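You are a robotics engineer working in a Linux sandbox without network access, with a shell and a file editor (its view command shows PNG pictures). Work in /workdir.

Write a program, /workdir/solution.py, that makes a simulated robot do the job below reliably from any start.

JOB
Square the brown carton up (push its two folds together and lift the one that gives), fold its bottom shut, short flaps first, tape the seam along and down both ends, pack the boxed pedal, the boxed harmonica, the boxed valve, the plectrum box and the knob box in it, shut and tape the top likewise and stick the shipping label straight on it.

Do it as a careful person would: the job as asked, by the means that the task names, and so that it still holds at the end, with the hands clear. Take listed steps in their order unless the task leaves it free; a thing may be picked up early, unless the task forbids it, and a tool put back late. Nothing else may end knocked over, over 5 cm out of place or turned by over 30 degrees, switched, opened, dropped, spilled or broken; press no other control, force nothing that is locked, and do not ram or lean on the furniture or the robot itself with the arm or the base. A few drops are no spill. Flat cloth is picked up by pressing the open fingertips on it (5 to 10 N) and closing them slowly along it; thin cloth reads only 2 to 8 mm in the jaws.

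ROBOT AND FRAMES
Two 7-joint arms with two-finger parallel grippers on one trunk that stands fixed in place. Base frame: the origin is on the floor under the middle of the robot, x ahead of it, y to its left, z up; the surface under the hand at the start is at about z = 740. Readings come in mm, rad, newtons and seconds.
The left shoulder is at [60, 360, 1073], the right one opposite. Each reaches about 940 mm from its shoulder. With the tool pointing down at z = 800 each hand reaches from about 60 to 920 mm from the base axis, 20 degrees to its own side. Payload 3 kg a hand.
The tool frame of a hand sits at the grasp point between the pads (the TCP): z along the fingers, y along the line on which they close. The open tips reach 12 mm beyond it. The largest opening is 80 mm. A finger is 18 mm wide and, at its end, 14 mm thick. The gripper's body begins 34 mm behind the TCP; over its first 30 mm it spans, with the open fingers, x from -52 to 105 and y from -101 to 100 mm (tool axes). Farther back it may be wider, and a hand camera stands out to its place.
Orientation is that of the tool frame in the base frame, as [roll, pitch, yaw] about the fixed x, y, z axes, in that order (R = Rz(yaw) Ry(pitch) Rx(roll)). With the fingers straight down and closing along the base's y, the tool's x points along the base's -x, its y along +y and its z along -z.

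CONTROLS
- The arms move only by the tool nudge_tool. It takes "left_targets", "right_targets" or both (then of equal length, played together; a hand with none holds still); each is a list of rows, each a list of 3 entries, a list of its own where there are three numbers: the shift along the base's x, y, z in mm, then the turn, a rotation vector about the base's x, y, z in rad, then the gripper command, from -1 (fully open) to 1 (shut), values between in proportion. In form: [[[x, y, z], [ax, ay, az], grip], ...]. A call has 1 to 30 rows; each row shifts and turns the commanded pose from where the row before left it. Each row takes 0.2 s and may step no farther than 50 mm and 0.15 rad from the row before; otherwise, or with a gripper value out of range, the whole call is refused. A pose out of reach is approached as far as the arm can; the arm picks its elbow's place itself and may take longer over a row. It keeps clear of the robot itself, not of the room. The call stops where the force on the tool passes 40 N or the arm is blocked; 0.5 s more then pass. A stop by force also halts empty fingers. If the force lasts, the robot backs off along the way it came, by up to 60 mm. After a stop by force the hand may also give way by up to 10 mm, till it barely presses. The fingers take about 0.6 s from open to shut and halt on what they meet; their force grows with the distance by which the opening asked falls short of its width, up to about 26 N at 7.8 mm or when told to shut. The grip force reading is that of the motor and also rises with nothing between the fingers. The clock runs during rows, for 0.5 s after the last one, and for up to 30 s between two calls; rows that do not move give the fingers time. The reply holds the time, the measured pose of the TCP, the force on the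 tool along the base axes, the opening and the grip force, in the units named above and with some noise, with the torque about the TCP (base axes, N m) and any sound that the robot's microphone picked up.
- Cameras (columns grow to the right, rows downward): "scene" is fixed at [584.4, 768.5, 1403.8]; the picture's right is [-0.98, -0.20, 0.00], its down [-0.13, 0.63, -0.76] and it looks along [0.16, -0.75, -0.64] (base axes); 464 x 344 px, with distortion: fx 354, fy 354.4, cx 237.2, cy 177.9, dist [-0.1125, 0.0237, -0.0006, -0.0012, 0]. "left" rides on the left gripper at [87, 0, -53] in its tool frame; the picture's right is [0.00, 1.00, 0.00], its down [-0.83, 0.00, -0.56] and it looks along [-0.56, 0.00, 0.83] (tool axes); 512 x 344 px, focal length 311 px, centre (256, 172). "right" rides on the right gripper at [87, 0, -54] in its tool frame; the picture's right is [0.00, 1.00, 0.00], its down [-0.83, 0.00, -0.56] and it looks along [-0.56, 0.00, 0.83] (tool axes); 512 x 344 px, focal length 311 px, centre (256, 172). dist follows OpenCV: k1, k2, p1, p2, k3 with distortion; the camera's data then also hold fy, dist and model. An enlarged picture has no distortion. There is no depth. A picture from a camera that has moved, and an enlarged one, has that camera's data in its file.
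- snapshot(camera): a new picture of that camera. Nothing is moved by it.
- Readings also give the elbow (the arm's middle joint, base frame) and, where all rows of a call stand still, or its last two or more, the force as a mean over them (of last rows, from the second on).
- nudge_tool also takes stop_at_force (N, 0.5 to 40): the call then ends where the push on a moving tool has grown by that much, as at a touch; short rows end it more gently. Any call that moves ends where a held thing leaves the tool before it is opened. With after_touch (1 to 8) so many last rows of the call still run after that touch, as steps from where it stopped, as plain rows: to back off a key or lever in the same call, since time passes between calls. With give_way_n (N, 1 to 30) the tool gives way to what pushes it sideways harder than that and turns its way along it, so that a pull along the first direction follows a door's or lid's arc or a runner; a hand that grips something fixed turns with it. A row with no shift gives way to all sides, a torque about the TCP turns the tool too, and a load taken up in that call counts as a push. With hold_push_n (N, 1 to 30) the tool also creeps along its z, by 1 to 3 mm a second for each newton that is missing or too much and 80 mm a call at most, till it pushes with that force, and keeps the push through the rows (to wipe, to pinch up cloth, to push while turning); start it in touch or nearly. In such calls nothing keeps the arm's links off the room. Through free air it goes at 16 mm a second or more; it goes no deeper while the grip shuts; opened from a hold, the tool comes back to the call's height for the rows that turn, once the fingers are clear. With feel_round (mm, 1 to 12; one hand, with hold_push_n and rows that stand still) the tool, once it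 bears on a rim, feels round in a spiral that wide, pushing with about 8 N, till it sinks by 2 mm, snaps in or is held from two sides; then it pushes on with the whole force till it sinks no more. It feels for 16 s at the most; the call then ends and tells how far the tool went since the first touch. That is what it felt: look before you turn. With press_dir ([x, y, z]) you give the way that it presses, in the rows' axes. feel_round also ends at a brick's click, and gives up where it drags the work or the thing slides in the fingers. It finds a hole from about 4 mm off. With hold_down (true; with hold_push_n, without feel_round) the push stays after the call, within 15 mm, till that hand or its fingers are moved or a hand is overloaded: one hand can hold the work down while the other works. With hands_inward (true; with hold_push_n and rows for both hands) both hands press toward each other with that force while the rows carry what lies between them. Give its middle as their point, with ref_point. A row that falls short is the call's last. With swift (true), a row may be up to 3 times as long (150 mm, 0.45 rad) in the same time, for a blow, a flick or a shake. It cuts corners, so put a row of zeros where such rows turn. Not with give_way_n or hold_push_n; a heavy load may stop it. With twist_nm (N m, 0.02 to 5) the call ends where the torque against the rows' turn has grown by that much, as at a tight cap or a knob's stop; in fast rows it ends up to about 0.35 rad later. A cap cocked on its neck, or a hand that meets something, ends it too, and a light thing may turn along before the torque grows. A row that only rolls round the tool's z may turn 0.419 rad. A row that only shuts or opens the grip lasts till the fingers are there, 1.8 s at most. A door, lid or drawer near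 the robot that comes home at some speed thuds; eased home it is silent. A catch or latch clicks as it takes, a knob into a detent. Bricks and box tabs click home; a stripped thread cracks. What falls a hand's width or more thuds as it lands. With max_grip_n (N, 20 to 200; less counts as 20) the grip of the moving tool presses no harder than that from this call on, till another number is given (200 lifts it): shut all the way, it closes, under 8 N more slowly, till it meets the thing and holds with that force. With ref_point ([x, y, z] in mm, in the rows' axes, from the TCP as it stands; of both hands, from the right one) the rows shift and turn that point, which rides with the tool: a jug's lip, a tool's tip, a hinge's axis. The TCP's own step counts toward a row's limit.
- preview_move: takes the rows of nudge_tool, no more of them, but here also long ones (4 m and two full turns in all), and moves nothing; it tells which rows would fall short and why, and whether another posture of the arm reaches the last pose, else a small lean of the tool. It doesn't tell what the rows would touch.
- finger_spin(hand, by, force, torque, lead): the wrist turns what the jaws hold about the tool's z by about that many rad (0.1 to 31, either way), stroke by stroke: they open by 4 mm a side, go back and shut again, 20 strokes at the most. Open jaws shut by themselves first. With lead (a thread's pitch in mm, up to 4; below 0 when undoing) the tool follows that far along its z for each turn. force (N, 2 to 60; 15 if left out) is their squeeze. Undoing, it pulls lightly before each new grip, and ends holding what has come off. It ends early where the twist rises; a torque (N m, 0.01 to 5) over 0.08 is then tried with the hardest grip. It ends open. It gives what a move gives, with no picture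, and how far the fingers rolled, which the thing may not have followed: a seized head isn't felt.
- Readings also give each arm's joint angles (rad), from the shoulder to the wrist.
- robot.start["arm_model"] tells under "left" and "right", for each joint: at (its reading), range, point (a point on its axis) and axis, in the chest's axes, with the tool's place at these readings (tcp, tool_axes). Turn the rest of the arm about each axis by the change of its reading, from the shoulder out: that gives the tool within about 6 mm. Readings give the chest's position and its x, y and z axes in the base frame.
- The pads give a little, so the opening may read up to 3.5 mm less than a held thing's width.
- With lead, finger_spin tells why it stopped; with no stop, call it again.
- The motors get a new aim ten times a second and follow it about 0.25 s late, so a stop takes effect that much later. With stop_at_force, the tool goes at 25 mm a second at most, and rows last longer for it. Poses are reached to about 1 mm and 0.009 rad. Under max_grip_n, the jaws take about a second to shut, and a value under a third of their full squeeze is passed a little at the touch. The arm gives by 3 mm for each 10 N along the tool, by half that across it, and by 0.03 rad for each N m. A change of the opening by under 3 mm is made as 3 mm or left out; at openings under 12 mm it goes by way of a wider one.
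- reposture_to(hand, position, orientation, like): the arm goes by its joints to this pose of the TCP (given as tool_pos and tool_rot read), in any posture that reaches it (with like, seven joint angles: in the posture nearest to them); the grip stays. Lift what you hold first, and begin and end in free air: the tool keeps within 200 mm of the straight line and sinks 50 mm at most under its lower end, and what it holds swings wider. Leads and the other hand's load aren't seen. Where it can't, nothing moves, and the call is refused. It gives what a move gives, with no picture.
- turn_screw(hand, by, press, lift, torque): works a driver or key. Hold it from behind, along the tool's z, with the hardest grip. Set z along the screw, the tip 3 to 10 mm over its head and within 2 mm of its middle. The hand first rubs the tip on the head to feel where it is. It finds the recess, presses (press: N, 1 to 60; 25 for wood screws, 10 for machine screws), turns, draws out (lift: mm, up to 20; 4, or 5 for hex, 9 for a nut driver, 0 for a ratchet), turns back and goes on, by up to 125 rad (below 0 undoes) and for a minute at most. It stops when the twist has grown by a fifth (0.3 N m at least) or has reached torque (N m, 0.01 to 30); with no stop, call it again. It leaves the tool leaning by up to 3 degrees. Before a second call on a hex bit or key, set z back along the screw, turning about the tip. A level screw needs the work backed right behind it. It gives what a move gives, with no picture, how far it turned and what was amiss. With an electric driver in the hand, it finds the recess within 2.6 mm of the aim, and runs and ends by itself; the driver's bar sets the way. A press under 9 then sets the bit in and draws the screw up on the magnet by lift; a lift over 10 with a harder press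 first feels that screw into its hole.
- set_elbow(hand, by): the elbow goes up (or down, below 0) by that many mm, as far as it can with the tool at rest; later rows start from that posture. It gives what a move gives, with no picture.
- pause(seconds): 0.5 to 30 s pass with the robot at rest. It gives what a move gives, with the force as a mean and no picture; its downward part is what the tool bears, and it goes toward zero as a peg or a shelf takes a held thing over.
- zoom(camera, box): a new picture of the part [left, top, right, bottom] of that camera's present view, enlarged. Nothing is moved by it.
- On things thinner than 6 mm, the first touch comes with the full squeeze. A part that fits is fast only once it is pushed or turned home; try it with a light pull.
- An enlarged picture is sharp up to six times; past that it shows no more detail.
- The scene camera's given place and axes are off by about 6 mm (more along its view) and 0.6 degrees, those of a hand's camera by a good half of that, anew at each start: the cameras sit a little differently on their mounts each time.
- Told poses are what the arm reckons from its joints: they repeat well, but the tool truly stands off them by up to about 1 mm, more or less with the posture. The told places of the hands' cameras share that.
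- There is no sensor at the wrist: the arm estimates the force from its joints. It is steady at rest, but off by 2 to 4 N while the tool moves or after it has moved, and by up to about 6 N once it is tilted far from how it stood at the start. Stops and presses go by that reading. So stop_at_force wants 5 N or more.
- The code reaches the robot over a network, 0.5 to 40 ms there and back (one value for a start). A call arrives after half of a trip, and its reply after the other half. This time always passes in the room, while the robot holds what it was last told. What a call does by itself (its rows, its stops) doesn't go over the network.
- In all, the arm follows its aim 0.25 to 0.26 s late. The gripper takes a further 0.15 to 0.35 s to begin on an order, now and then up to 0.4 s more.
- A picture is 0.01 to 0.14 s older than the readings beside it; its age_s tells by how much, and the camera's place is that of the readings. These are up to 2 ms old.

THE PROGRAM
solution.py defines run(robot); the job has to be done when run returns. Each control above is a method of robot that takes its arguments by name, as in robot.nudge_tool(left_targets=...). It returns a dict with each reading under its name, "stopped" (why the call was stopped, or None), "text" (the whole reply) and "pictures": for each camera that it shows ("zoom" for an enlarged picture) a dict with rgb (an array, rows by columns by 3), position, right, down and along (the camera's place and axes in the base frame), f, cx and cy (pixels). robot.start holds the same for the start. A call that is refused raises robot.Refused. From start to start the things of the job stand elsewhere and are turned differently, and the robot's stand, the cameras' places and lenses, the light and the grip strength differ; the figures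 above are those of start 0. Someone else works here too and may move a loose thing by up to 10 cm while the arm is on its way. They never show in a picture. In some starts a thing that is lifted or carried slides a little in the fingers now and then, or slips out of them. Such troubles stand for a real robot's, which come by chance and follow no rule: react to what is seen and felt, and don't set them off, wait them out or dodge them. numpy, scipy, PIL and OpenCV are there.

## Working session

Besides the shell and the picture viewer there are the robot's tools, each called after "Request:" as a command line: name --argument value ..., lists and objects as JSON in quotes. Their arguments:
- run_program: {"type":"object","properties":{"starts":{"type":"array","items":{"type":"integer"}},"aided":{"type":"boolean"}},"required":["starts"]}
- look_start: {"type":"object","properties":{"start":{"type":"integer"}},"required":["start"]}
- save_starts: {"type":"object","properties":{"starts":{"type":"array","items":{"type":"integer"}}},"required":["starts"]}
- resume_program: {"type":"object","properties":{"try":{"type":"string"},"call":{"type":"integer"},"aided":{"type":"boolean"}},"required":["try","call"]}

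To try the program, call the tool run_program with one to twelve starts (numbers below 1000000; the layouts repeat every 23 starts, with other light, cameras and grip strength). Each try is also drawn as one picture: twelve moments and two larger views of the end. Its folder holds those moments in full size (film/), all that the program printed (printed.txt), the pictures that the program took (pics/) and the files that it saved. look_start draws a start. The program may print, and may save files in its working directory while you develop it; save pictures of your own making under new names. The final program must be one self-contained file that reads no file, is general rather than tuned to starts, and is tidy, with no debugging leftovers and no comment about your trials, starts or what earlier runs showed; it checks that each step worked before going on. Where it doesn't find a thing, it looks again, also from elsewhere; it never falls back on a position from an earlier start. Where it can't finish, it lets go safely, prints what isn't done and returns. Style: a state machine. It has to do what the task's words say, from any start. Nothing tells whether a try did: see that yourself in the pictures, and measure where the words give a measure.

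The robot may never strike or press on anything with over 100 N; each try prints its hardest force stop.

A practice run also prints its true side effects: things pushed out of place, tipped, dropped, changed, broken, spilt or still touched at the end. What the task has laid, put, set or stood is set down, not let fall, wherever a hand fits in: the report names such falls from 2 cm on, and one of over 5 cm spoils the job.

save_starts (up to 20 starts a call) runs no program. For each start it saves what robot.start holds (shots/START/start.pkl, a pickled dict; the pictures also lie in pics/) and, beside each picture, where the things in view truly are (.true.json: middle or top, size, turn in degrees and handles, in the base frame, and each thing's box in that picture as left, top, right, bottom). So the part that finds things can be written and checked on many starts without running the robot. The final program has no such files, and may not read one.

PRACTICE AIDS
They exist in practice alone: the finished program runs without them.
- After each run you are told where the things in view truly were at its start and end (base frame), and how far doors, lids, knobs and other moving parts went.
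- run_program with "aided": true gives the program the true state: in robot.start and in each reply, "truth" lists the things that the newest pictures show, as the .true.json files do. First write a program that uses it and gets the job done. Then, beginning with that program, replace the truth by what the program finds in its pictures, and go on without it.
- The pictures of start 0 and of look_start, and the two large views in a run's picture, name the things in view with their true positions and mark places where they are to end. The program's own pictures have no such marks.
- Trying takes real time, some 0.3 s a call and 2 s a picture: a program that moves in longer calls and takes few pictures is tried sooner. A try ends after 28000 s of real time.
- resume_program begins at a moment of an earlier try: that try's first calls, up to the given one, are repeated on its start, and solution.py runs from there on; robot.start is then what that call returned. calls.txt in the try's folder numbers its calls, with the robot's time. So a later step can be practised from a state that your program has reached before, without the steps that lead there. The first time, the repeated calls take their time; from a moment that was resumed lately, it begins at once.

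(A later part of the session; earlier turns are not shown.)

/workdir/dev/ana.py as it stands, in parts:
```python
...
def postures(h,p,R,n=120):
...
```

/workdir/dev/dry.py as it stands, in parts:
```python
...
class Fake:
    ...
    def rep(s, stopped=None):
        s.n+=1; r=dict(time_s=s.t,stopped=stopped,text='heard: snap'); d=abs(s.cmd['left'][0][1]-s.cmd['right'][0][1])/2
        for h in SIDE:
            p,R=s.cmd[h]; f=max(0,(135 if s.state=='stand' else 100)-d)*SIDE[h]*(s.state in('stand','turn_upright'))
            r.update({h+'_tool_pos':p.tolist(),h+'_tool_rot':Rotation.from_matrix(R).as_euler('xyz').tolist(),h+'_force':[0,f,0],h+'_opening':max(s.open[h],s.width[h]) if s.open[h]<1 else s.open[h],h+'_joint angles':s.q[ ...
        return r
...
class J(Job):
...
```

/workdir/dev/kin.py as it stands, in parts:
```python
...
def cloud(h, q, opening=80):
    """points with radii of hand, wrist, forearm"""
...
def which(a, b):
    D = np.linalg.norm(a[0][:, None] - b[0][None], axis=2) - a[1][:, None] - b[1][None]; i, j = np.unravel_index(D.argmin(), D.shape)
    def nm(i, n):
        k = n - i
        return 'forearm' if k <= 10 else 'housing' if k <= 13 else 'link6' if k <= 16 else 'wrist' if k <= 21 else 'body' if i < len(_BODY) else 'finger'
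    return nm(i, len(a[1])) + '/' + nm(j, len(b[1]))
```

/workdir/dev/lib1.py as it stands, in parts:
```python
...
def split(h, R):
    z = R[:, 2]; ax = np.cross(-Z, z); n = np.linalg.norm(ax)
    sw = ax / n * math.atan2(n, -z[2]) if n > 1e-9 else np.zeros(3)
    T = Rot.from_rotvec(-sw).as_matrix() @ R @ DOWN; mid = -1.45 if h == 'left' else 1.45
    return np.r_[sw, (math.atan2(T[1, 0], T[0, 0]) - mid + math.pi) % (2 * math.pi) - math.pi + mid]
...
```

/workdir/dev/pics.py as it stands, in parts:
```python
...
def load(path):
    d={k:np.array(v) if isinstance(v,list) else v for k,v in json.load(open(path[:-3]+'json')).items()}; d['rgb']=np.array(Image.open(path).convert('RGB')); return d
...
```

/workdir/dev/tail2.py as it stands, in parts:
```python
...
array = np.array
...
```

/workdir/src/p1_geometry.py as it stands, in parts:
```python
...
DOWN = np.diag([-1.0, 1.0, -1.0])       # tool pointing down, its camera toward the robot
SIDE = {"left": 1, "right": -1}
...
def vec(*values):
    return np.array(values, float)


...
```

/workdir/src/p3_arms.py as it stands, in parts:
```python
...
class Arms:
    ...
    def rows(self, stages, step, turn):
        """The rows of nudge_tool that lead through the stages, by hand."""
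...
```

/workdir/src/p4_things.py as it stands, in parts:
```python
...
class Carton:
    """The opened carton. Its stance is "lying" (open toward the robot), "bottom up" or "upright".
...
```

```bash
cd /workdir; cat dev/dry.py; cat dev/gaps.py; cat dev/replay.py; cat dev/pics.py
```

```text
"""dry run of src/ on layouts: python3 dev/dry.py 0 3 12"""
import os, sys, pickle, glob, builtins
sys.path.insert(0,'/workdir/dev'); import kin
for f in sorted(glob.glob('/workdir/src/p*.py')): exec(compile(open(f).read(),f,'exec'))
L=pickle.load(open('/workdir/dev/layouts.pkl','rb'))
class Fake:
    class Refused(Exception): pass
    def __init__(s, st, T, edge):
        s.start=st; s.q={h:np.array(st[h+'_joint angles']) for h in SIDE}; s.n=s.t=s.pics=0; s.T=T; s.edge=edge; s.state=''; s.worst={}
        s.cmd={h:kin.fk(h,s.q[h])[:2] for h in SIDE}; s.open={h:80 for h in SIDE}; s.width={h:0 for h in SIDE}; s.gone=set()
    def rep(s, stopped=None):
        s.n+=1; r=dict(time_s=s.t,stopped=stopped,text='heard: snap'); d=abs(s.cmd['left'][0][1]-s.cmd['right'][0][1])/2
        for h in SIDE:
            p,R=s.cmd[h]; f=max(0,(135 if s.state=='stand' else 100)-d)*SIDE[h]*(s.state in('stand','turn_upright'))
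            r.update({h+'_tool_pos':p.tolist(),h+'_tool_rot':Rotation.from_matrix(R).as_euler('xyz').tolist(),h+'_force':[0,f,0],h+'_opening':max(s.open[h],s.width[h]) if s.open[h]<1 else s.open[h],h+'_joint angles':s.q[h].round(2).tolist()})
        return r
    def flag(s,k,bad,msg):
        fr=sys._getframe(2)
        while fr and (not fr.f_code.co_filename.endswith(('p5_job.py','p4_things.py')) or fr.f_code.co_name in('look','snap')): fr=fr.f_back
        k=(s.state,k)
        if bad>0 and bad>s.worst.get(k,(0,))[0]: s.worst[k]=(bad,'%s:%d %s'%(fr.f_code.co_name,fr.f_lineno,msg))
    def boxes(s):
        B=[('table',vec(s.edge+400,0,700),0,(800,3000,80)),*[('poster',vec(s.edge+475+.57*k,215+s.sy,750+k),0,(100,430,20)) for k in range(0,260,20)],('Lbench',vec(s.edge+225+300,450+s.sy+300,678),0,(600,600,400)),('Rbench',vec(s.edge+350-400,-566+s.sy-300,671),0,(800,600,400))]
        for n,t in s.T.items():
            if n in s.gone: continue
            if 'box' in n or n in('goods board','label feeder'): B.append((n,vec(*t['centre']),t['yaw'],t['size']))
        if 'gun' not in s.gone:
            g=s.gun; B+=[('roll',placed(vec(0,0,767),g),g[2]+a,(108,40,54)) for a in(0,45,90,135)]+[('handle',placed(vec(-120,-27,769),g),g[2],(135,22,32)),('nose',placed(vec(70,-45,767),g),g[2],(100,55,54))]
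        return B
    def nudge_tool(s,left_targets=None,right_targets=None,**kw):
        B=s.boxes()
        for i in range(len(left_targets or right_targets)):
            for h,rows in(('left',left_targets),('right',right_targets)):
                if not rows: continue
                d,rv,g=rows[i]; assert np.linalg.norm(d)<=50 and np.linalg.norm(rv)<=.15,(s.state,d,rv)
                p,R=s.cmd[h]; s.cmd[h]=(p+d,Rotation.from_rotvec(rv).as_matrix()@R); s.open[h]=40*(1-g)
                s.q[h],e,a=kin.ik(h,*s.cmd[h],s.q[h]); pt=kin.fk(h,s.q[h])[3]; sw=np.linalg.norm(pt[4]-pt[0])
                lo,hi=np.array(kin._M[h]['range']).T; m=np.minimum(s.q[h]-lo,hi-s.q[h])
                s.flag(h,max(e-1,a-1,(sw-705)/5,(.05-m.min())*20),'%s %s err %.0f/%.0f SW %.0f j%d %.2f'%(h[0],s.cmd[h][0].round(),e,a,sw,m.argmin()+1,m.min()))
            c={h:kin.cloud(h,s.q[h],s.open[h]) for h in SIDE}
            if math.dist(s.cmd['left'][0],s.cmd['right'][0])<450:
                g=kin.gap(c['left'],c['right']); w=kin.which(c['left'],c['right']) if g<42 else ''; s.flag('gap',(9 if set(w.split('/'))<={'body','finger'} else 42)-g,'hands %.0f %s'%(g,w))
            if 'gun' in s.gone:
                c['gun']=kin.gun_cloud(*s.cmd['right']); g=kin.gap(c['left'],c['gun']); s.flag('gungap',15-g,'left-gun %.0f'%g)
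            for h,(P,r) in c.items():
                if (P[:,2]-r).min()>900 and P[:,0].max()<s.edge+370: continue
                if h!='gun': k=np.r_[np.arange(len(kin._BODY)),np.arange(len(P)-21,len(P))]; P,r=P[k],r[k]
                for n,cen,yaw,size in B:
                    if h=='gun' and n=='table': continue
                    d=np.abs((P-cen)@rot(Z,yaw))-vec(*size)/2; d=(np.linalg.norm(np.maximum(d,0),axis=1)+np.minimum(d.max(1),0)-r); s.flag(h+n,(20 if 'bench' in n else 3)-d.min(),'%s-%s %.0f'%(h,n,d.min()))
        s.t+=.5+.2*len(left_targets or right_targets)
        if s.state in os.environ.get('Q','').split(): print(s.state,*['%s %s %s'%(h[0],s.cmd[h][0].round(),s.q[h].round(1)) for h,rows in(('left',left_targets),('right',right_targets)) if rows])
        if s.state==os.environ.get('END'): sys.exit()
        return s.rep('as was asked' if 'stop_at_force' in kw and s.state in('align','overbend') else None)
    def reposture_to(s,hand,position,orientation,like=None):
        s.cmd[hand]=(np.array(position),Rotation.from_euler('xyz',orientation).as_matrix()); s.q[hand],e,a=kin.ik(hand,*s.cmd[hand],like,it=100); s.rp=getattr(s,'rp',0)+1; return s.rep()
    def pause(s,seconds): s.t+=seconds; return s.rep()
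class Done(Exception): pass
class Stub(Eyes):
    def snap(s,hand): s.arms.robot.pics+=1
    def look(s,*a):
        Eyes.look(s,*a); s.left-=1
        if s.left==0: raise Done
    def upto(s,n,name,*a):
        s.left=n
        try: getattr(Eyes,name)(s,*a)
        except Done: pass
        s.left=-1
    def flat(s,guess):
        s.upto(1,'flat',guess); r=s.arms.robot; c=r.T['brown carton']
        return (guess if getattr(r,'aligned',0) else vec(*placed(vec(0,-75,0),(*c['centre'][:2],c['yaw']+90))[:2],c['yaw']+90))
    def calibrate(s,hand,flat): s.upto(3,'calibrate',hand,flat); return flat
    def board(s,flat): s.upto(1,'board',flat); g=s.arms.robot.T['goods board']; return vec(*g['centre'][:2],wrapped(g['yaw']+90,180)),vec(s.arms.robot.edge,440+s.arms.robot.sy,0)
    def gun(s,guess): s.upto(1,'gun',guess); return s.arms.robot.gun
    def label(s,guess,d): s.upto(1,'label',guess,d); g=s.arms.robot.T['shipping label']; return vec(*g['centre'][:2],g['yaw']+90)
    def gun_lies_at(s,pose): s.arms.robot.width['right']=21.8; return True
    def lies_at(s,item,block): s.arms.robot.width['left']=goods_grip(block,vec(s.arms.robot.edge+225,450+s.arms.robot.sy,880))[1]; return True
    def carton(s,guess): s.upto(2,'carton',guess); s.arms.robot.width['left']=3; return guess
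    def stuck_label(s,c): s.upto(1,'stuck_label',c); return vec(*c.point(0,36,0)[:2],c.yaw)
    def tape_cover(s,c): s.upto(2,'tape_cover',c); return 1,1,1
    def goods(s,item,places):
        r=s.arms.robot; g=r.T[item.name]; b=r.put[item.name] if item.name in r.gone else Block(vec(*g['centre']),rot(Z,g['yaw']),item.size)
        s.upto(1,'goods',item,places); Eyes.look(s,'left',b.centre,230 if b.centre[2]<775 else 260,18,90,-90); return b
class J(Job):
    def feel(s,aim_at,values,normal,force):
        v={4.5:-115,7:8.8,5.5:120}[force]; s.arms.move('right',aim_at(values[0]),aim_at(v)); s.arms.robot.n+=6; return v
    def grasp_gun(s,grip): Job.grasp_gun(s,grip); s.arms.robot.gone.add('gun')
    def release_gun(s,grip): Job.release_gun(s,grip); r=s.arms.robot; r.gone.discard('gun'); r.gun=s.gun
    def stow(s):
        item,block,grip=s.held; r=s.arms.robot; r.gone.add(item.name); w=grip.opening-14; (n,l),bed,_=s.resting_place(item,w,block.size[0]+block.size[1]-w)
        r.put[item.name]=Block(s.carton.point(n,l,bed+item.size[2]/2-s.carton.rim),rot(Z,s.carton.yaw+90*(w==item.size[1])),item.size); r.log.append('%d,%d'%(n,l)); return Job.stow(s)
for a in sys.argv[1:]:
    i=int(a); T=dict(L[i]); st=pickle.load(open(f'/workdir/shots/{i}/start.pkl','rb')); lab=T['shipping label']
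    T.setdefault('red tape gun',dict(centre=[700,lab['centre'][1]+165],yaw=0)); v=T['boxed valve']; p=T['boxed pedal']; d=unit(vec(*v['centre'][:2])-p['centre'][:2])
    T.setdefault('goods board',dict(centre=[*(vec(*p['centre'][:2])+110*d),744],yaw=v['yaw'],size=[170,310,9]))
    T['label feeder']=dict(centre=placed(vec(26,0,777.5),(*lab['centre'][:2],lab['yaw']+90)),yaw=lab['yaw'],size=[120,118,75])
    edge=560 if max(T['brown carton']['centre'][0],T['red tape gun']['centre'][0])>738 else 510
    r=Fake(st,T,edge); g=T['red tape gun']; r.gun=vec(*placed(vec(35,11,0),(*g['centre'][:2],g['yaw']))[:2],g['yaw']); r.put={}; r.log=[]; r.sy=[0,-1,-1,0,2,0,-1,-1,0,2,0,1,-2,-1,0,0,-2,-1,0,1,-1,-2,0][i]*50
    j=J(r); j.eyes=Stub(j.arms); state=j.survey; k=0
    while state and k<70:
        r.state=state.__name__; k+=1; r.log+=[r.state] if r.state in('align',) else []; g0=r.gun; state=state()
        if r.state=='align': r.aligned=1
        if r.gun is not g0 and r.state=='tidy_gun': r.log.append('shift%s'%(r.gun-g0).round())
    print('==',i,'edge',edge,'calls',r.n,'pics',r.pics,'t %.0f'%r.t,'rep',getattr(r,'rp',0),'flat',j.flat.round(),*r.log,j.to_do or '')
    for (s_,k_),(b,m) in r.worst.items(): print('   ',s_,m)
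import sys,re,numpy as np
sys.path.insert(0,'/workdir/dev'); import kin
def q(s): return np.array(s.split(),float)
for l in open(sys.argv[1]):
    m=re.findall(r'q\[([^\]]*)\]',l)
    if len(m)==2 and (len(sys.argv)<3 or sys.argv[2] in l):
        a,b=kin.cloud('left',q(m[0]),0),kin.cloud('right',q(m[1]),0); g=kin.gap(a,b)
        if g<70: print(*l.split()[:3],'gap %.0f'%g,kin.which(a,b),'W',kin.fk('left',q(m[0]))[3][4].round(),kin.fk('right',q(m[1]))[3][4].round(),'E',kin.fk('left',q(m[0]))[3][3].round(),kin.fk('right',q(m[1]))[3][3].round())
"""replay.py name[,name] runglob [firstcall] : rerun vision offline"""
import glob, sys, time, os
sys.path.insert(0,'/workdir/dev'); from pics import pics, load
for f in sorted(glob.glob('/workdir/src/p*.py')): exec(compile(open(f).read(),f,'exec'))
array=np.array; float32=np.float32; np.set_printoptions(precision=1,suppress=True,linewidth=200)
src=open('/workdir/dev/tail2.py').read(); exec(src[src.index('def fmt'):src.index('def true_of')]); exec(src[src.index('def numbers'):src.index('def watch')])
class Out(Exception): pass
class Rep(Eyes):
    def look(s,hand,*a): return s.snap(hand)
    def snap(s,hand):
        if not s.files: raise Out
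        s.used+=1; return View(load(s.files.pop(0)),s.mount[hand])
def entries(pattern,names):
    for run in sorted(glob.glob('/workdir/runs/'+pattern)):
        if not os.path.exists(run+'/vision.txt'): continue
        P=pics(run); base=int(open(run+'/states.txt').read()[1:].split(',')[0])
        for l in open(run+'/vision.txt'):
            e=eval(l)
            if e['name'] in names and e['pics']:
                E=Rep(None); E.mount=e['mount']; E.brown=e['brown']; E.files=[P[c+base] for c,_ in e['pics'] if c+base in P]; E.used=0; e['run']=os.path.basename(run); e['call']=e['pics'][0][0]+base
                yield e,E
if __name__=='__main__':
    for e,E in entries(sys.argv[2],sys.argv[1].split(',')):
        if len(sys.argv)>3 and str(e['call']) not in sys.argv[3:]: continue
        t=time.process_time()
        try: got=getattr(E,e['name'])(*e['args']); r=numbers(got)
        except (Out,Setback): got=r=None
        err=None if r is None or e['truth'] is None else r-numbers(e['truth'])
        if err is not None and e['name']=='goods': err[3]=wrapped(err[3],180)
        if err is None or np.abs(err).max()>float(os.environ.get('TOL',0)) or E.used>2:
            print(e['run'],e['call'],e['name'],getattr(e['args'][0],'name',getattr(e['args'][0],'stance','')),'FAIL' if r is None else fmt(r),'' if err is None else 'err '+fmt(err),fmt(got[1]) if e['name']=='board' and got else '','pics',E.used,'%.1fs'%(time.process_time()-t),flush=True)
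"""pictures of a run by call number: pics(run) -> {call: path}; CLI: pics.py run cols scale call call ... -> tmp/m.png"""
import glob, sys, os, json, numpy as np
from PIL import Image
def pics(run):
    run=run if os.path.isdir(run) else '/workdir/runs/'+run
    F=sorted((f for f in glob.glob(run+'/pics/*.png') if not os.path.basename(f).startswith('000')),key=lambda f:int(os.path.basename(f).split('_')[0]))
    C=[int(l.split()[0]) for l in open(run+'/calls.txt') if l.split()[-1] in('snapshot','zoom')]
    return dict(zip(C[len(C)-len(F):],F))
def load(path):
    d={k:np.array(v) if isinstance(v,list) else v for k,v in json.load(open(path[:-3]+'json')).items()}; d['rgb']=np.array(Image.open(path).convert('RGB')); return d
if __name__=='__main__':
    P=pics(sys.argv[1]); os.system('rm -f /workdir/tmp/m.png; python3 /workdir/dev/mont.py /workdir/tmp/m.png %s %s '%tuple(sys.argv[2:4])+' '.join(P[int(c)] for c in sys.argv[4:]))
```

```bash
cd /workdir; cat dev/kin.py; for s in 0 19 12 13; do echo == $s; python3 dev/gaps.py runs/061_start$s/trace.txt fold_short; done; grep -n fold_short runs/061_start0/trace.txt | cut -c1-330
```

```text
import pickle, numpy as np
from scipy.spatial.transform import Rotation as Rot
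_M = pickle.load(open('/workdir/shots/0/start.pkl', 'rb'))['arm_model']
CH = np.array([0, 0, 1073.])
def _rod(a, t):
    K = np.array([[0, -a[2], a[1]], [a[2], 0, -a[0]], [-a[1], a[0], 0]]); return np.eye(3) + np.sin(t) * K + (1 - np.cos(t)) * K @ K
def fk(h, q):
    m = _M[h]; R = np.eye(3); t = np.zeros(3); ax = []; pt = []
    for i in range(7):
        a = np.array(m['axis'][i]); a /= np.linalg.norm(a); p = np.array(m['point'][i])
        ax.append(R @ a); pt.append(R @ p + t + CH)
        r = _rod(a, q[i] - m['at'][i]); t = R @ (p - r @ p) + t; R = R @ r
    return R @ m['tcp'] + t + CH, R @ np.array(m['tool_axes']).T, np.array(ax), np.array(pt)
def q0(h): return np.array(_M[h]['at'])
def ik(h, p, R, q=None, it=40):
    q = q0(h) if q is None else np.array(q, float); lo, hi = np.array(_M[h]['range']).T
    for _ in range(it):
        p1, R1, ax, pt = fk(h, q)
        e = np.r_[(p - p1) / 300, Rot.from_matrix(R @ R1.T).as_rotvec()]
        if np.linalg.norm(e) < 1e-3: break
        J = np.vstack([np.cross(ax, p1 - pt).T / 300, ax.T]); w = np.ones(7)
        for _ in range(3):
            Jw = J * w; dq = w * (Jw.T @ np.linalg.solve(Jw @ Jw.T + 1e-3 * np.eye(6), e))
            bad = ((q + dq < lo) & (q <= lo + 1e-6)) | ((q + dq > hi) & (q >= hi - 1e-6))
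            if not bad.any(): break
            w[bad] = 0
        q = np.clip(q + dq * min(1, .3 / (np.abs(dq).max() + 1e-9)), lo, hi); q[3] = max(q[3], .5)
    p1, R1, ax, pt = fk(h, q)
    return q, np.linalg.norm(p - p1), np.degrees(np.linalg.norm(Rot.from_matrix(R @ R1.T).as_rotvec()))
def path(h, poses, q=None, say=True):
    q = q0(h) if q is None else q; ok = True
    for n, (p, R) in enumerate(poses):
        p0, R0 = fk(h, q)[:2]; rv = Rot.from_matrix(R @ R0.T).as_rotvec(); k = int(max(1, np.linalg.norm(p - p0) / 60, np.linalg.norm(rv) / .2)); worst = 0
        for i in range(1, k + 1):
            q, e, a = ik(h, p0 + (p - p0) * i / k, Rot.from_rotvec(rv * i / k).as_matrix() @ R0, q); worst = max(worst, e, a)
        pt = fk(h, q)[3]; ok &= worst < 1.5
        if say: print(h[0], n, np.round(p), 'err %.0f/%.0f worst %.0f' % (e, a, worst), 'SW %.0f' % np.linalg.norm(pt[4] - pt[0]), 'q', ' '.join('%.1f' % v for v in q), 'W', pt[4].round())
    return q, ok
def _grid(x, y, z, d=20):
    return np.array(np.meshgrid(*[np.linspace(a, b, max(2, int((b - a) / d) + 1)) for a, b in (x, y, z)])).reshape(3, -1).T
_BODY = np.vstack([_grid((-20, 20), (-101, 101), (-75, -34)), _grid((-30, 30), (-95, 95), (-100, -70)), _grid((-52, -29), (-17, 17), (-86, -48)), _grid((30, 105), (-20, 20), (-86, -52))])
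def cloud(h, q, opening=80):
    """points with radii of hand, wrist, forearm"""
    p, R, ax, pt = fk(h, q); o = opening / 2
    fing = np.vstack([_grid((-9, 9), (s * o, s * (o + 14))[::s], (-34, 12), 12) for s in (1, -1)])
    P = [np.vstack([_BODY, fing]) @ R.T + p]; r = [np.zeros(len(P[0]))]
    z = R[:, 2]; F = p - 207 * z; W = pt[4]
    for a, b, rad, n in ((p - 140 * z, p - 240 * z, 46, 5), (F, W, 50, 3), (W - ax[5] * 50, W + ax[5] * 50, 52, 3), (W, pt[3], 60, 10)):
        P.append(np.linspace(a, b, n)); r.append(np.full(n, rad))
    return np.vstack(P), np.concatenate(r)
def gap(a, b):
    return (np.linalg.norm(a[0][:, None] - b[0][None], axis=2) - a[1][:, None] - b[1][None]).min()

def gun_cloud(p, R):
    d = np.radians(17.4); h = np.array([np.cos(d), 0, -np.sin(d)]); w = np.array([np.sin(d), 0, np.cos(d)]); n = np.array([0, 1., 0])
    g = np.vstack([_grid((-12, 165), (-12, 113), (-30, 30), 30), _grid((165, 295), (22, 45), (-16, 16), 30)])
    P = np.array([-175.5, -33.3, 55.7]) + g @ np.array([h, n, w])
    return P @ R.T + p, np.zeros(len(P))

def which(a, b):
    D = np.linalg.norm(a[0][:, None] - b[0][None], axis=2) - a[1][:, None] - b[1][None]; i, j = np.unravel_index(D.argmin(), D.shape)
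    def nm(i, n):
        k = n - i
        return 'forearm' if k <= 10 else 'housing' if k <= 13 else 'link6' if k <= 16 else 'wrist' if k <= 21 else 'body' if i < len(_BODY) else 'finger'
    return nm(i, len(a[1])) + '/' + nm(j, len(b[1]))
== 0
129 316s fold_short:412 gap 42 body/forearm W [ 462.   85. 1257.] [ 684. -107. 1193.] E [ 154.  296. 1379.] [ 316. -239. 1235.]
== 19
129 320s fold_short:412 gap 36 body/forearm W [ 434.   48. 1257.] [ 683.  -96. 1227.] E [ 149.  289. 1379.] [ 322. -249. 1234.]
130 321s fold_short:413 gap 6 body/forearm W [ 447.   39. 1207.] [ 694.  -92. 1159.] E [ 174.  272. 1366.] [ 335. -244. 1205.]
131 322s fold_short:414 gap 28 body/forearm W [ 447.   39. 1207.] [ 681.  -97. 1188.] E [ 174.  272. 1366.] [ 322. -249. 1234.]
== 12
136 335s fold_short:412 gap 27 link6/forearm W [ 431.    4. 1251.] [ 691. -123. 1239.] E [ 174.  277. 1368.] [ 331. -280. 1237.]
137 336s fold_short:413 gap 33 link6/forearm W [ 430.    7. 1167.] [ 704. -121. 1171.] E [ 200.  266. 1352.] [ 346. -277. 1208.]
138 343s fold_short:414 gap 50 body/forearm W [ 464.   34. 1108.] [ 709. -150. 1126.] E [ 225.  251. 1333.] [ 349. -285. 1206.]
143 369s fold_short:419 gap 12 link6/forearm W [ 442.   -8. 1197.] [ 691. -123. 1239.] E [ 196.  258. 1352.] [ 331. -280. 1237.]
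482 1072s fold_short:412 gap 45 wrist/forearm W [ 411.   15. 1129.] [ 699. -122. 1122.] E [ 196.  258. 1352.] [ 343. -264. 1205.]
483 1074s fold_short:413 gap 41 wrist/forearm W [ 413.   14. 1082.] [ 701. -121. 1053.] E [ 220.  245. 1333.] [ 354. -260. 1175.]
484 1076s fold_short:414 gap 22 link6/forearm W [ 4.330e+02 -1.000e+00  1.113e+03] [ 711. -121. 1091.] E [ 220.  245. 1333.] [ 354. -260. 1175.]
485 1079s fold_short:414 gap 65 wrist/forearm W [ 4.340e+02 -1.000e+00  1.062e+03] [ 730. -157. 1134.] E [ 242.  233. 1312.] [ 360. -282. 1176.]
== 13
130 321s fold_short:412 gap 6 link6/forearm W [ 452.   49. 1214.] [ 665.  -62. 1189.] E [ 182.  289. 1368.] [ 318. -242. 1234.]
131 322s fold_short:413 gap -25 body/forearm W [ 480.   86. 1211.] [ 672.  -59. 1122.] E [ 187.  295. 1367.] [ 332. -236. 1205.]
132 330s fold_short:414 gap 44 body/forearm W [ 456.   64. 1095.] [ 684.  -86. 1126.] E [ 181.  209. 1336.] [ 340. -256. 1206.]
133 332s fold_short:416 gap 63 link6/forearm W [ 456.   64. 1095.] [ 693.  -89. 1164.] E [ 181.  209. 1336.] [ 340. -256. 1206.]
134 334s fold_short:416 gap 63 link6/forearm W [ 456.   64. 1095.] [ 693.  -89. 1164.] E [ 181.  209. 1336.] [ 340. -256. 1206.]
135 336s fold_short:416 gap 63 link6/forearm W [ 456.   64. 1095.] [ 693.  -89. 1164.] E [ 181.  209. 1336.] [ 340. -256. 1206.]
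136 354s fold_short:418 gap 63 link6/forearm W [ 456.   64. 1095.] [ 693.  -89. 1164.] E [ 181.  209. 1336.] [ 340. -256. 1206.]
137 356s fold_short:419 gap 17 body/forearm W [ 462.   63. 1218.] [ 681.  -93. 1232.] E [ 156.  259. 1368.] [ 326. -261. 1235.]
104:128 310s fold_short:411 nud l[ 500  421 1079] F[ 3 -1 -1] o80.0 q[ 0.3 -0.3 -0.4  2.4 -0.1  1.1 -0. ] 
105:129 316s fold_short:412 nud l[ 536   12 1048] F[ 1 -1 -1] o0.0 q[ 0.6  0.1  0.   2.  -0.1  1.   0.5] r[ 808  -36 1054] F[ 0  0 -3] o0.0 q[ 0.5  0.8 -0.2  1.1  0.2  1.  -2.7] 
```

```bash
cd /workdir; sed -n 1,40p dev/ana.py; cat dev/sub.py; for s in 0 4 12 13 16 19; do grep -E "see carton" runs/061_start$s/printed.txt | sed -n 5,9p; echo; done; grep -n "stick_label\|reposture\|rep " runs/061_start12/trace.txt | head -5 | cut -c1-300
```

```text
"""all postures of an arm for one pose, by joint 7 (closed form)"""
import sys; sys.path.insert(0,'/workdir/dev'); import kin, numpy as np, math
from scipy.spatial.transform import Rotation as Rot
Z=np.array([0,0,1.])
def Rz(a): return Rot.from_rotvec(np.outer(a,[0,0,1])).as_matrix()
def Ry(a): return Rot.from_rotvec(np.outer(a,[0,1,0])).as_matrix()
def postures(h,p,R,n=120):
    S=np.array([60,360 if h=='left' else -360,1073.]); lo,hi=np.array(kin._M[h]['range']).T
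    R0=kin.fk(h,np.zeros(7))[1]
    sg=np.array([-1,1,-1,1,-1,1,-1.]) if h=='left' else np.ones(7); q7=sg[6]*np.linspace(lo[6],hi[6],n); R6=(R@R0.T)@Rz(-q7); W=p-R6@np.array([-88,0,207.]); d=np.linalg.norm(W-S,axis=1)
    a,b=math.hypot(316,82.5),math.hypot(384,82.5); c=(d*d-a*a-b*b)/(2*a*b); ok=np.abs(c)<1
    q4=np.arccos(np.clip(c,-1,1))+math.atan2(82.5,316)+math.atan2(82.5,384)
    v=np.array([82.5,0,-384.])+Ry(-q4)@np.array([-82.5,0,-316.]); u=np.einsum('nji,nj->ni',R6,S-W); out=[]
    r=np.hypot(u[:,0],u[:,2]); ph=np.arctan2(-u[:,0],u[:,2]); ok&=np.abs(v[:,2])<r
    for s in (1,-1):
        q6=(ph+s*np.arccos(np.clip(v[:,2]/r,-1,1))+1.5)%(2*np.pi)-1.5
        w=np.einsum('nij,nj->ni',Ry(q6),u); q5=-np.arctan2(w[:,1]*np.sign(v[:,0]),w[:,0]*np.sign(v[:,0]))
        R3=R6@Ry(-q6)@Rz(-q5)@Ry(-q4); e=Rot.from_matrix(R3).as_euler('ZYZ'); E=S+R3@np.array([82.5,0,316])
        uu=(W-S)/d[:,None]; up=Z-uu*uu[:,2:]; up/=np.linalg.norm(up,axis=1)[:,None]; sw=np.degrees(np.arctan2(((E-S)*np.cross(uu,up)).sum(1),((E-S)*up).sum(1)))
        for f in (0,1):
            ee=e if not f else np.c_[e[:,0]%(2*np.pi)-np.pi,-e[:,1],e[:,2]%(2*np.pi)-np.pi]
            q=np.c_[ee,q4,q5,q6,q7]*sg; m=np.minimum(q-lo,hi-q).min(1); k=ok&(m>0)
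            out.append(np.c_[q,m,sw,d,E][k])
    return np.vstack(out)
if __name__=='__main__':
    q=np.array([.3,.5,.4,1.5,-2,.7,.4]); p,R=kin.fk('right',q)[:2]; o=postures('right',p,R,400)
    print(len(o),o[np.argmin(np.abs(o[:,:7]-q).max(1))].round(2), max(np.linalg.norm(kin.fk('right',x[:7])[0]-p) for x in o[::10]))
def sub(f,*pairs):
    f='/workdir/'+f; s=open(f).read()
    for a,b in pairs:
        assert s.count(a)==1,(f,a,s.count(a)); s=s.replace(a,b)
    open(f,'w').write(s)
     see carton  674,-16,-8.0,0.0,-0.3,0.6,-0.1,0.0  
     see carton  673,-15,-7.9,0.6,-0.5,-56,-54,0.5  

     see carton  659,34,-8.6,0.3,-0.8,0.0,0.2,-0.3  
     see carton  658,34,-8.3,0.9,-1.0,-57,-55,0.3  
     see carton  663,34,-8.2,90,90,-56,-54,0.8  
     see carton  666,34,-7.2,90,88,48,43,-1.2  

     see carton  660,-73,-8.0,0.2,-0.5,0.6,-0.6,-0.1  
     see carton  660,-72,-7.8,-0.1,-0.2,-56,-54,0.3  
     see carton  664,-73,-8.1,92,86,-57,-54,0.7  
     see carton  661,-79,-6.0,80,89,41,46,-0.9 err -1.6,0.2,-0.0,-11,0.3,0.7,-0.1,-1.6 BAD #162
     see carton  661,-79,-5.5,97,27,29,60,-0.3 err -2.8,-0.8,-0.5,5.8,-64,-61,-30,-0.9 BAD #253

     see carton  673,-25,-7.9,0.5,-0.5,0.3,-0.0,-0.1  
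     see carton  673,-23,-7.6,0.6,-0.4,-57,-54,0.5  
     see carton  677,-24,-7.6,90,88,-57,-55,0.5  
     see carton  677,-24,-6.3,89,88,46,43,-0.9 err -3.4,1.0,-0.3,-0.6,0.0,2.0,-1.7,-1.4  
     see carton  FAIL true 681,-26,-6.0,90,90,90,90,-0.9 BAD #259


     see carton  673,-19,-7.6,1.0,-1.1,-0.1,-0.4,0.2  
     see carton  672,-21,-7.6,0.9,-1.1,-57,-53,0.8  

67:85 203s stand:295 rep l[ 500  420 1080] F[2 0 1] o80.0 q[-0.1 -0.3 -0.1  2.4 -0.   1.1 -0.1] r[ 500 -419 1080] F[-2 -2 -2] o79.6 q[-0.2 -0.3  0.1  2.4  0.   1.1 -0.1] 
109:135 329s fold_short:411 rep l[ 500  420 1079] F[1 0 0] o79.2 q[-0.  -0.3 -0.1  2.4 -0.   1.1 -0.1] r[ 501 -418 1080] F[ 2 -2 -1] o80.0 q[-0.2 -0.3  0.   2.4  0.   1.1 -0.1] 
205:242 580s tape:564 rep l[ 500  420 1080] F[0 1 1] o80.0 q[-0.1 -0.3 -0.1  2.4 -0.   1.1 -0.1] r[ 350  -48 1003] F[ 0 -1 -5] o21.8 q[ 0.1 -0.4  0.6  2.9  2.3  1.1 -0.2] 
```

```bash
cd /workdir; cat > tmp/fs.py <<'EOF'
import sys; A=sys.argv[1:]; sys.argv=sys.argv[:1]
exec(open('/workdir/dev/dry.py').read())
import ana
st=pickle.load(open('/workdir/shots/0/start.pkl','rb'))
usual=vec(0,-.33,0,2.4,0,1.07,0)
class F(Fake):
    def boxes(s): return []
    def nudge_tool(s,left_targets=None,right_targets=None,**kw):
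        g0=999;w='';em=0
        for i in range(len(left_targets or right_targets)):
            for h,rows in(('left',left_targets),('right',right_targets)):
                if not rows: continue
                d,rv,g=rows[i]; p,R=s.cmd[h]; s.cmd[h]=(p+d,Rotation.from_rotvec(rv).as_matrix()@R); s.open[h]=40*(1-g)
                s.q[h],e,a=kin.ik(h,*s.cmd[h],s.q[h]); lo,hi=np.array(kin._M[h]['range']).T; em=max(em,e,a,(0.06-np.minimum(s.q[h]-lo,hi-s.q[h]).min())*100)
            if i%2==1 or i==len(left_targets or right_targets)-1:
                c={h:kin.cloud(h,s.q[h],s.open[h]) for h in SIDE}; g=kin.gap(c['left'],c['right'])
                if g<g0: g0=g; cc=c
        if g0<75: s.log.append('%.0f%s%s'%(g0,''.join(x[0] for x in kin.which(cc['left'],cc['right']).split('/')),'!%.0f'%em if em>1.5 else ''))
        else: s.log.append('.'+('!%.0f'%em if em>1.5 else ''))
        return s.rep()
def trial(J,carton,sw=(0,0),state='fold_short'):
    r=F(st,{},560); r.log=[]
    for h,s_ in zip(SIDE,sw):
        p=vec(500,420*SIDE[h],1080); r.cmd[h]=(p,DOWN); r.q[h]=kin.ik(h,p,DOWN,usual,100)[0]
        if s_:
            o=ana.postures(h,p,DOWN,600); o=o[o[:,7]>.1]; k=np.argmin(np.abs(o[:,8]+SIDE[h]*s_)+5*np.abs(o[:,:7]-usual).max(1)); r.q[h]=o[k,:7]
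            if os.environ.get('V'): print(h,o[k].round(2))
    r.start=r.rep(); j=J(r); j.carton=carton; j.see_carton=lambda **k: replace(carton,**k)
    getattr(j,state)(); return ' '.join(r.log)
CASES=[Carton(x,y,-8,s,f) for s,f,xs in(('bottom up',(0,0,-55,-55),(660,675)),('upright',(-41,-41,-55,-55),(660,))) for x in xs for y in(-73,-15,34)]
if A:
  for sw in eval(A[0]):
    print(sw)
    for c in CASES: print('  ',c.x,c.y,c.stance[0],trial(Job,c,sw))
EOF
V=1 python3 tmp/fs.py "[(0,40)]" | head -4; python3 tmp/fs.py "[(0,0),(0,30),(0,60),(30,60)]"
```

```text
(0, 40)
right [ 1.07000e+00 -7.00000e-01 -1.04000e+00  2.35000e+00 -6.20000e-01
  1.26000e+00  3.70000e-01  6.90000e-01  3.99900e+01  4.26870e+02
  4.02100e+01 -5.44650e+02  1.34165e+03]
(0, 0)
   660 -73 b 39lf 40lf 32lf 49lf 49lf 49lf 35lf .
   660 -15 b 47bf 56bf 43lf 60lf 60lf 60lf 49lf .
   660 34 b 50bf 57wh 39wh 60wh 60wh 60wh 44wh .
   675 -73 b 37lf 37lf 28lf 44lf 44lf 44lf 31lf .
   675 -15 b 40bf 49bf 41lf 56lf 56lf 56lf 43wh .
   675 34 b 40bf 47bf 31wh 48wh 48wh 48wh 33wh .
   660 -73 u 66lf 67lf 38lf 41lf 58wf 58wf 58wf 43lf .
   660 -15 u . . 51lf 49lf 66lf 66lf 66lf 54lf .
   660 34 u . . 45wh 42wh 60wh 60wh 60wh 52wh .
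(0, 30)
   660 -73 b 62bf!6 68bf!9 62bf!8 .!6 .!6 .!6 57bf!6 .
   660 -15 b .!39 .!40 .!48 .!45 .!45 .!45 .!43 .!6
   660 34 b .!61 .!68 .!74 .!74 .!74 .!74 .!72 .!21
   675 -73 b 56bf!6 62bf!6 62bf!23 .!20 .!20 .!20 55bf!14 .
   675 -15 b .!32 .!40 .!46 .!45 .!45 .!45 .!41 .!5
   675 34 b .!61 .!61 .!74 .!70 .!70 .!70 70bh!68 .!6
   660 -73 u .!6 .!6 73bf!19 72bb!6 .!6 .!6 .!6 68bf!6 .
   660 -15 u .!40 .!43 .!42 .!54 .!53 .!53 .!53 .!49 .!6
   660 34 u .!65 .!57 .!74 .!81 .!73 .!73 .!73 .!75 .!20
(0, 60)
   660 -73 b 62bf!6 68bf!9 62bf!8 .!6 .!6 .!6 57bf!6 .
   660 -15 b .!40 .!41 .!48 .!45 .!45 .!45 .!42 .!6
   660 34 b .!61 .!68 .!74 .!74 .!74 .!74 .!72 .!21
   675 -73 b 56bf!6 62bf!6 62bf!23 .!20 .!20 .!20 55bf!14 .
   675 -15 b .!37 .!39 .!46 .!45 .!45 .!45 .!41 .!5
   675 34 b .!61 .!61 .!74 .!70 .!70 .!70 70bh!68 .!6
   660 -73 u .!6 .!6 73bf!19 72bb!6 .!6 .!6 .!6 68bf!6 .
   660 -15 u .!40 .!43 .!44 .!53 .!53 .!53 .!53 .!49 .!6
   660 34 u .!66 .!69 .!78 .!81 .!72 .!72 .!72 .!75 .!20
(30, 60)
   660 -73 b 62bf!6 68bf!9 62bf!8 .!6 .!6 .!6 57bf!6 .
   660 -15 b .!40 .!41 .!48 .!45 .!45 .!45 .!42 .!6
   660 34 b .!61 .!68 .!74 .!74 .!74 .!74 .!72 .!21
   675 -73 b 56bf!6 62bf!6 62bf!23 .!20 .!20 .!20 55bf!14 .
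   675 -15 b .!37 .!39 .!46 .!45 .!45 .!45 .!41 .!5
   675 34 b .!61 .!61 .!74 .!70 .!70 .!70 70bh!68 .!6
   660 -73 u .!6 .!6 73bf!19 72bb!6 .!6 .!6 .!6 68bf!6 .
   660 -15 u .!40 .!43 .!44 .!53 .!53 .!53 .!53 .!49 .!6
   660 34 u .!66 .!69 .!78 .!81 .!72 .!72 .!72 .!75 .!20
```

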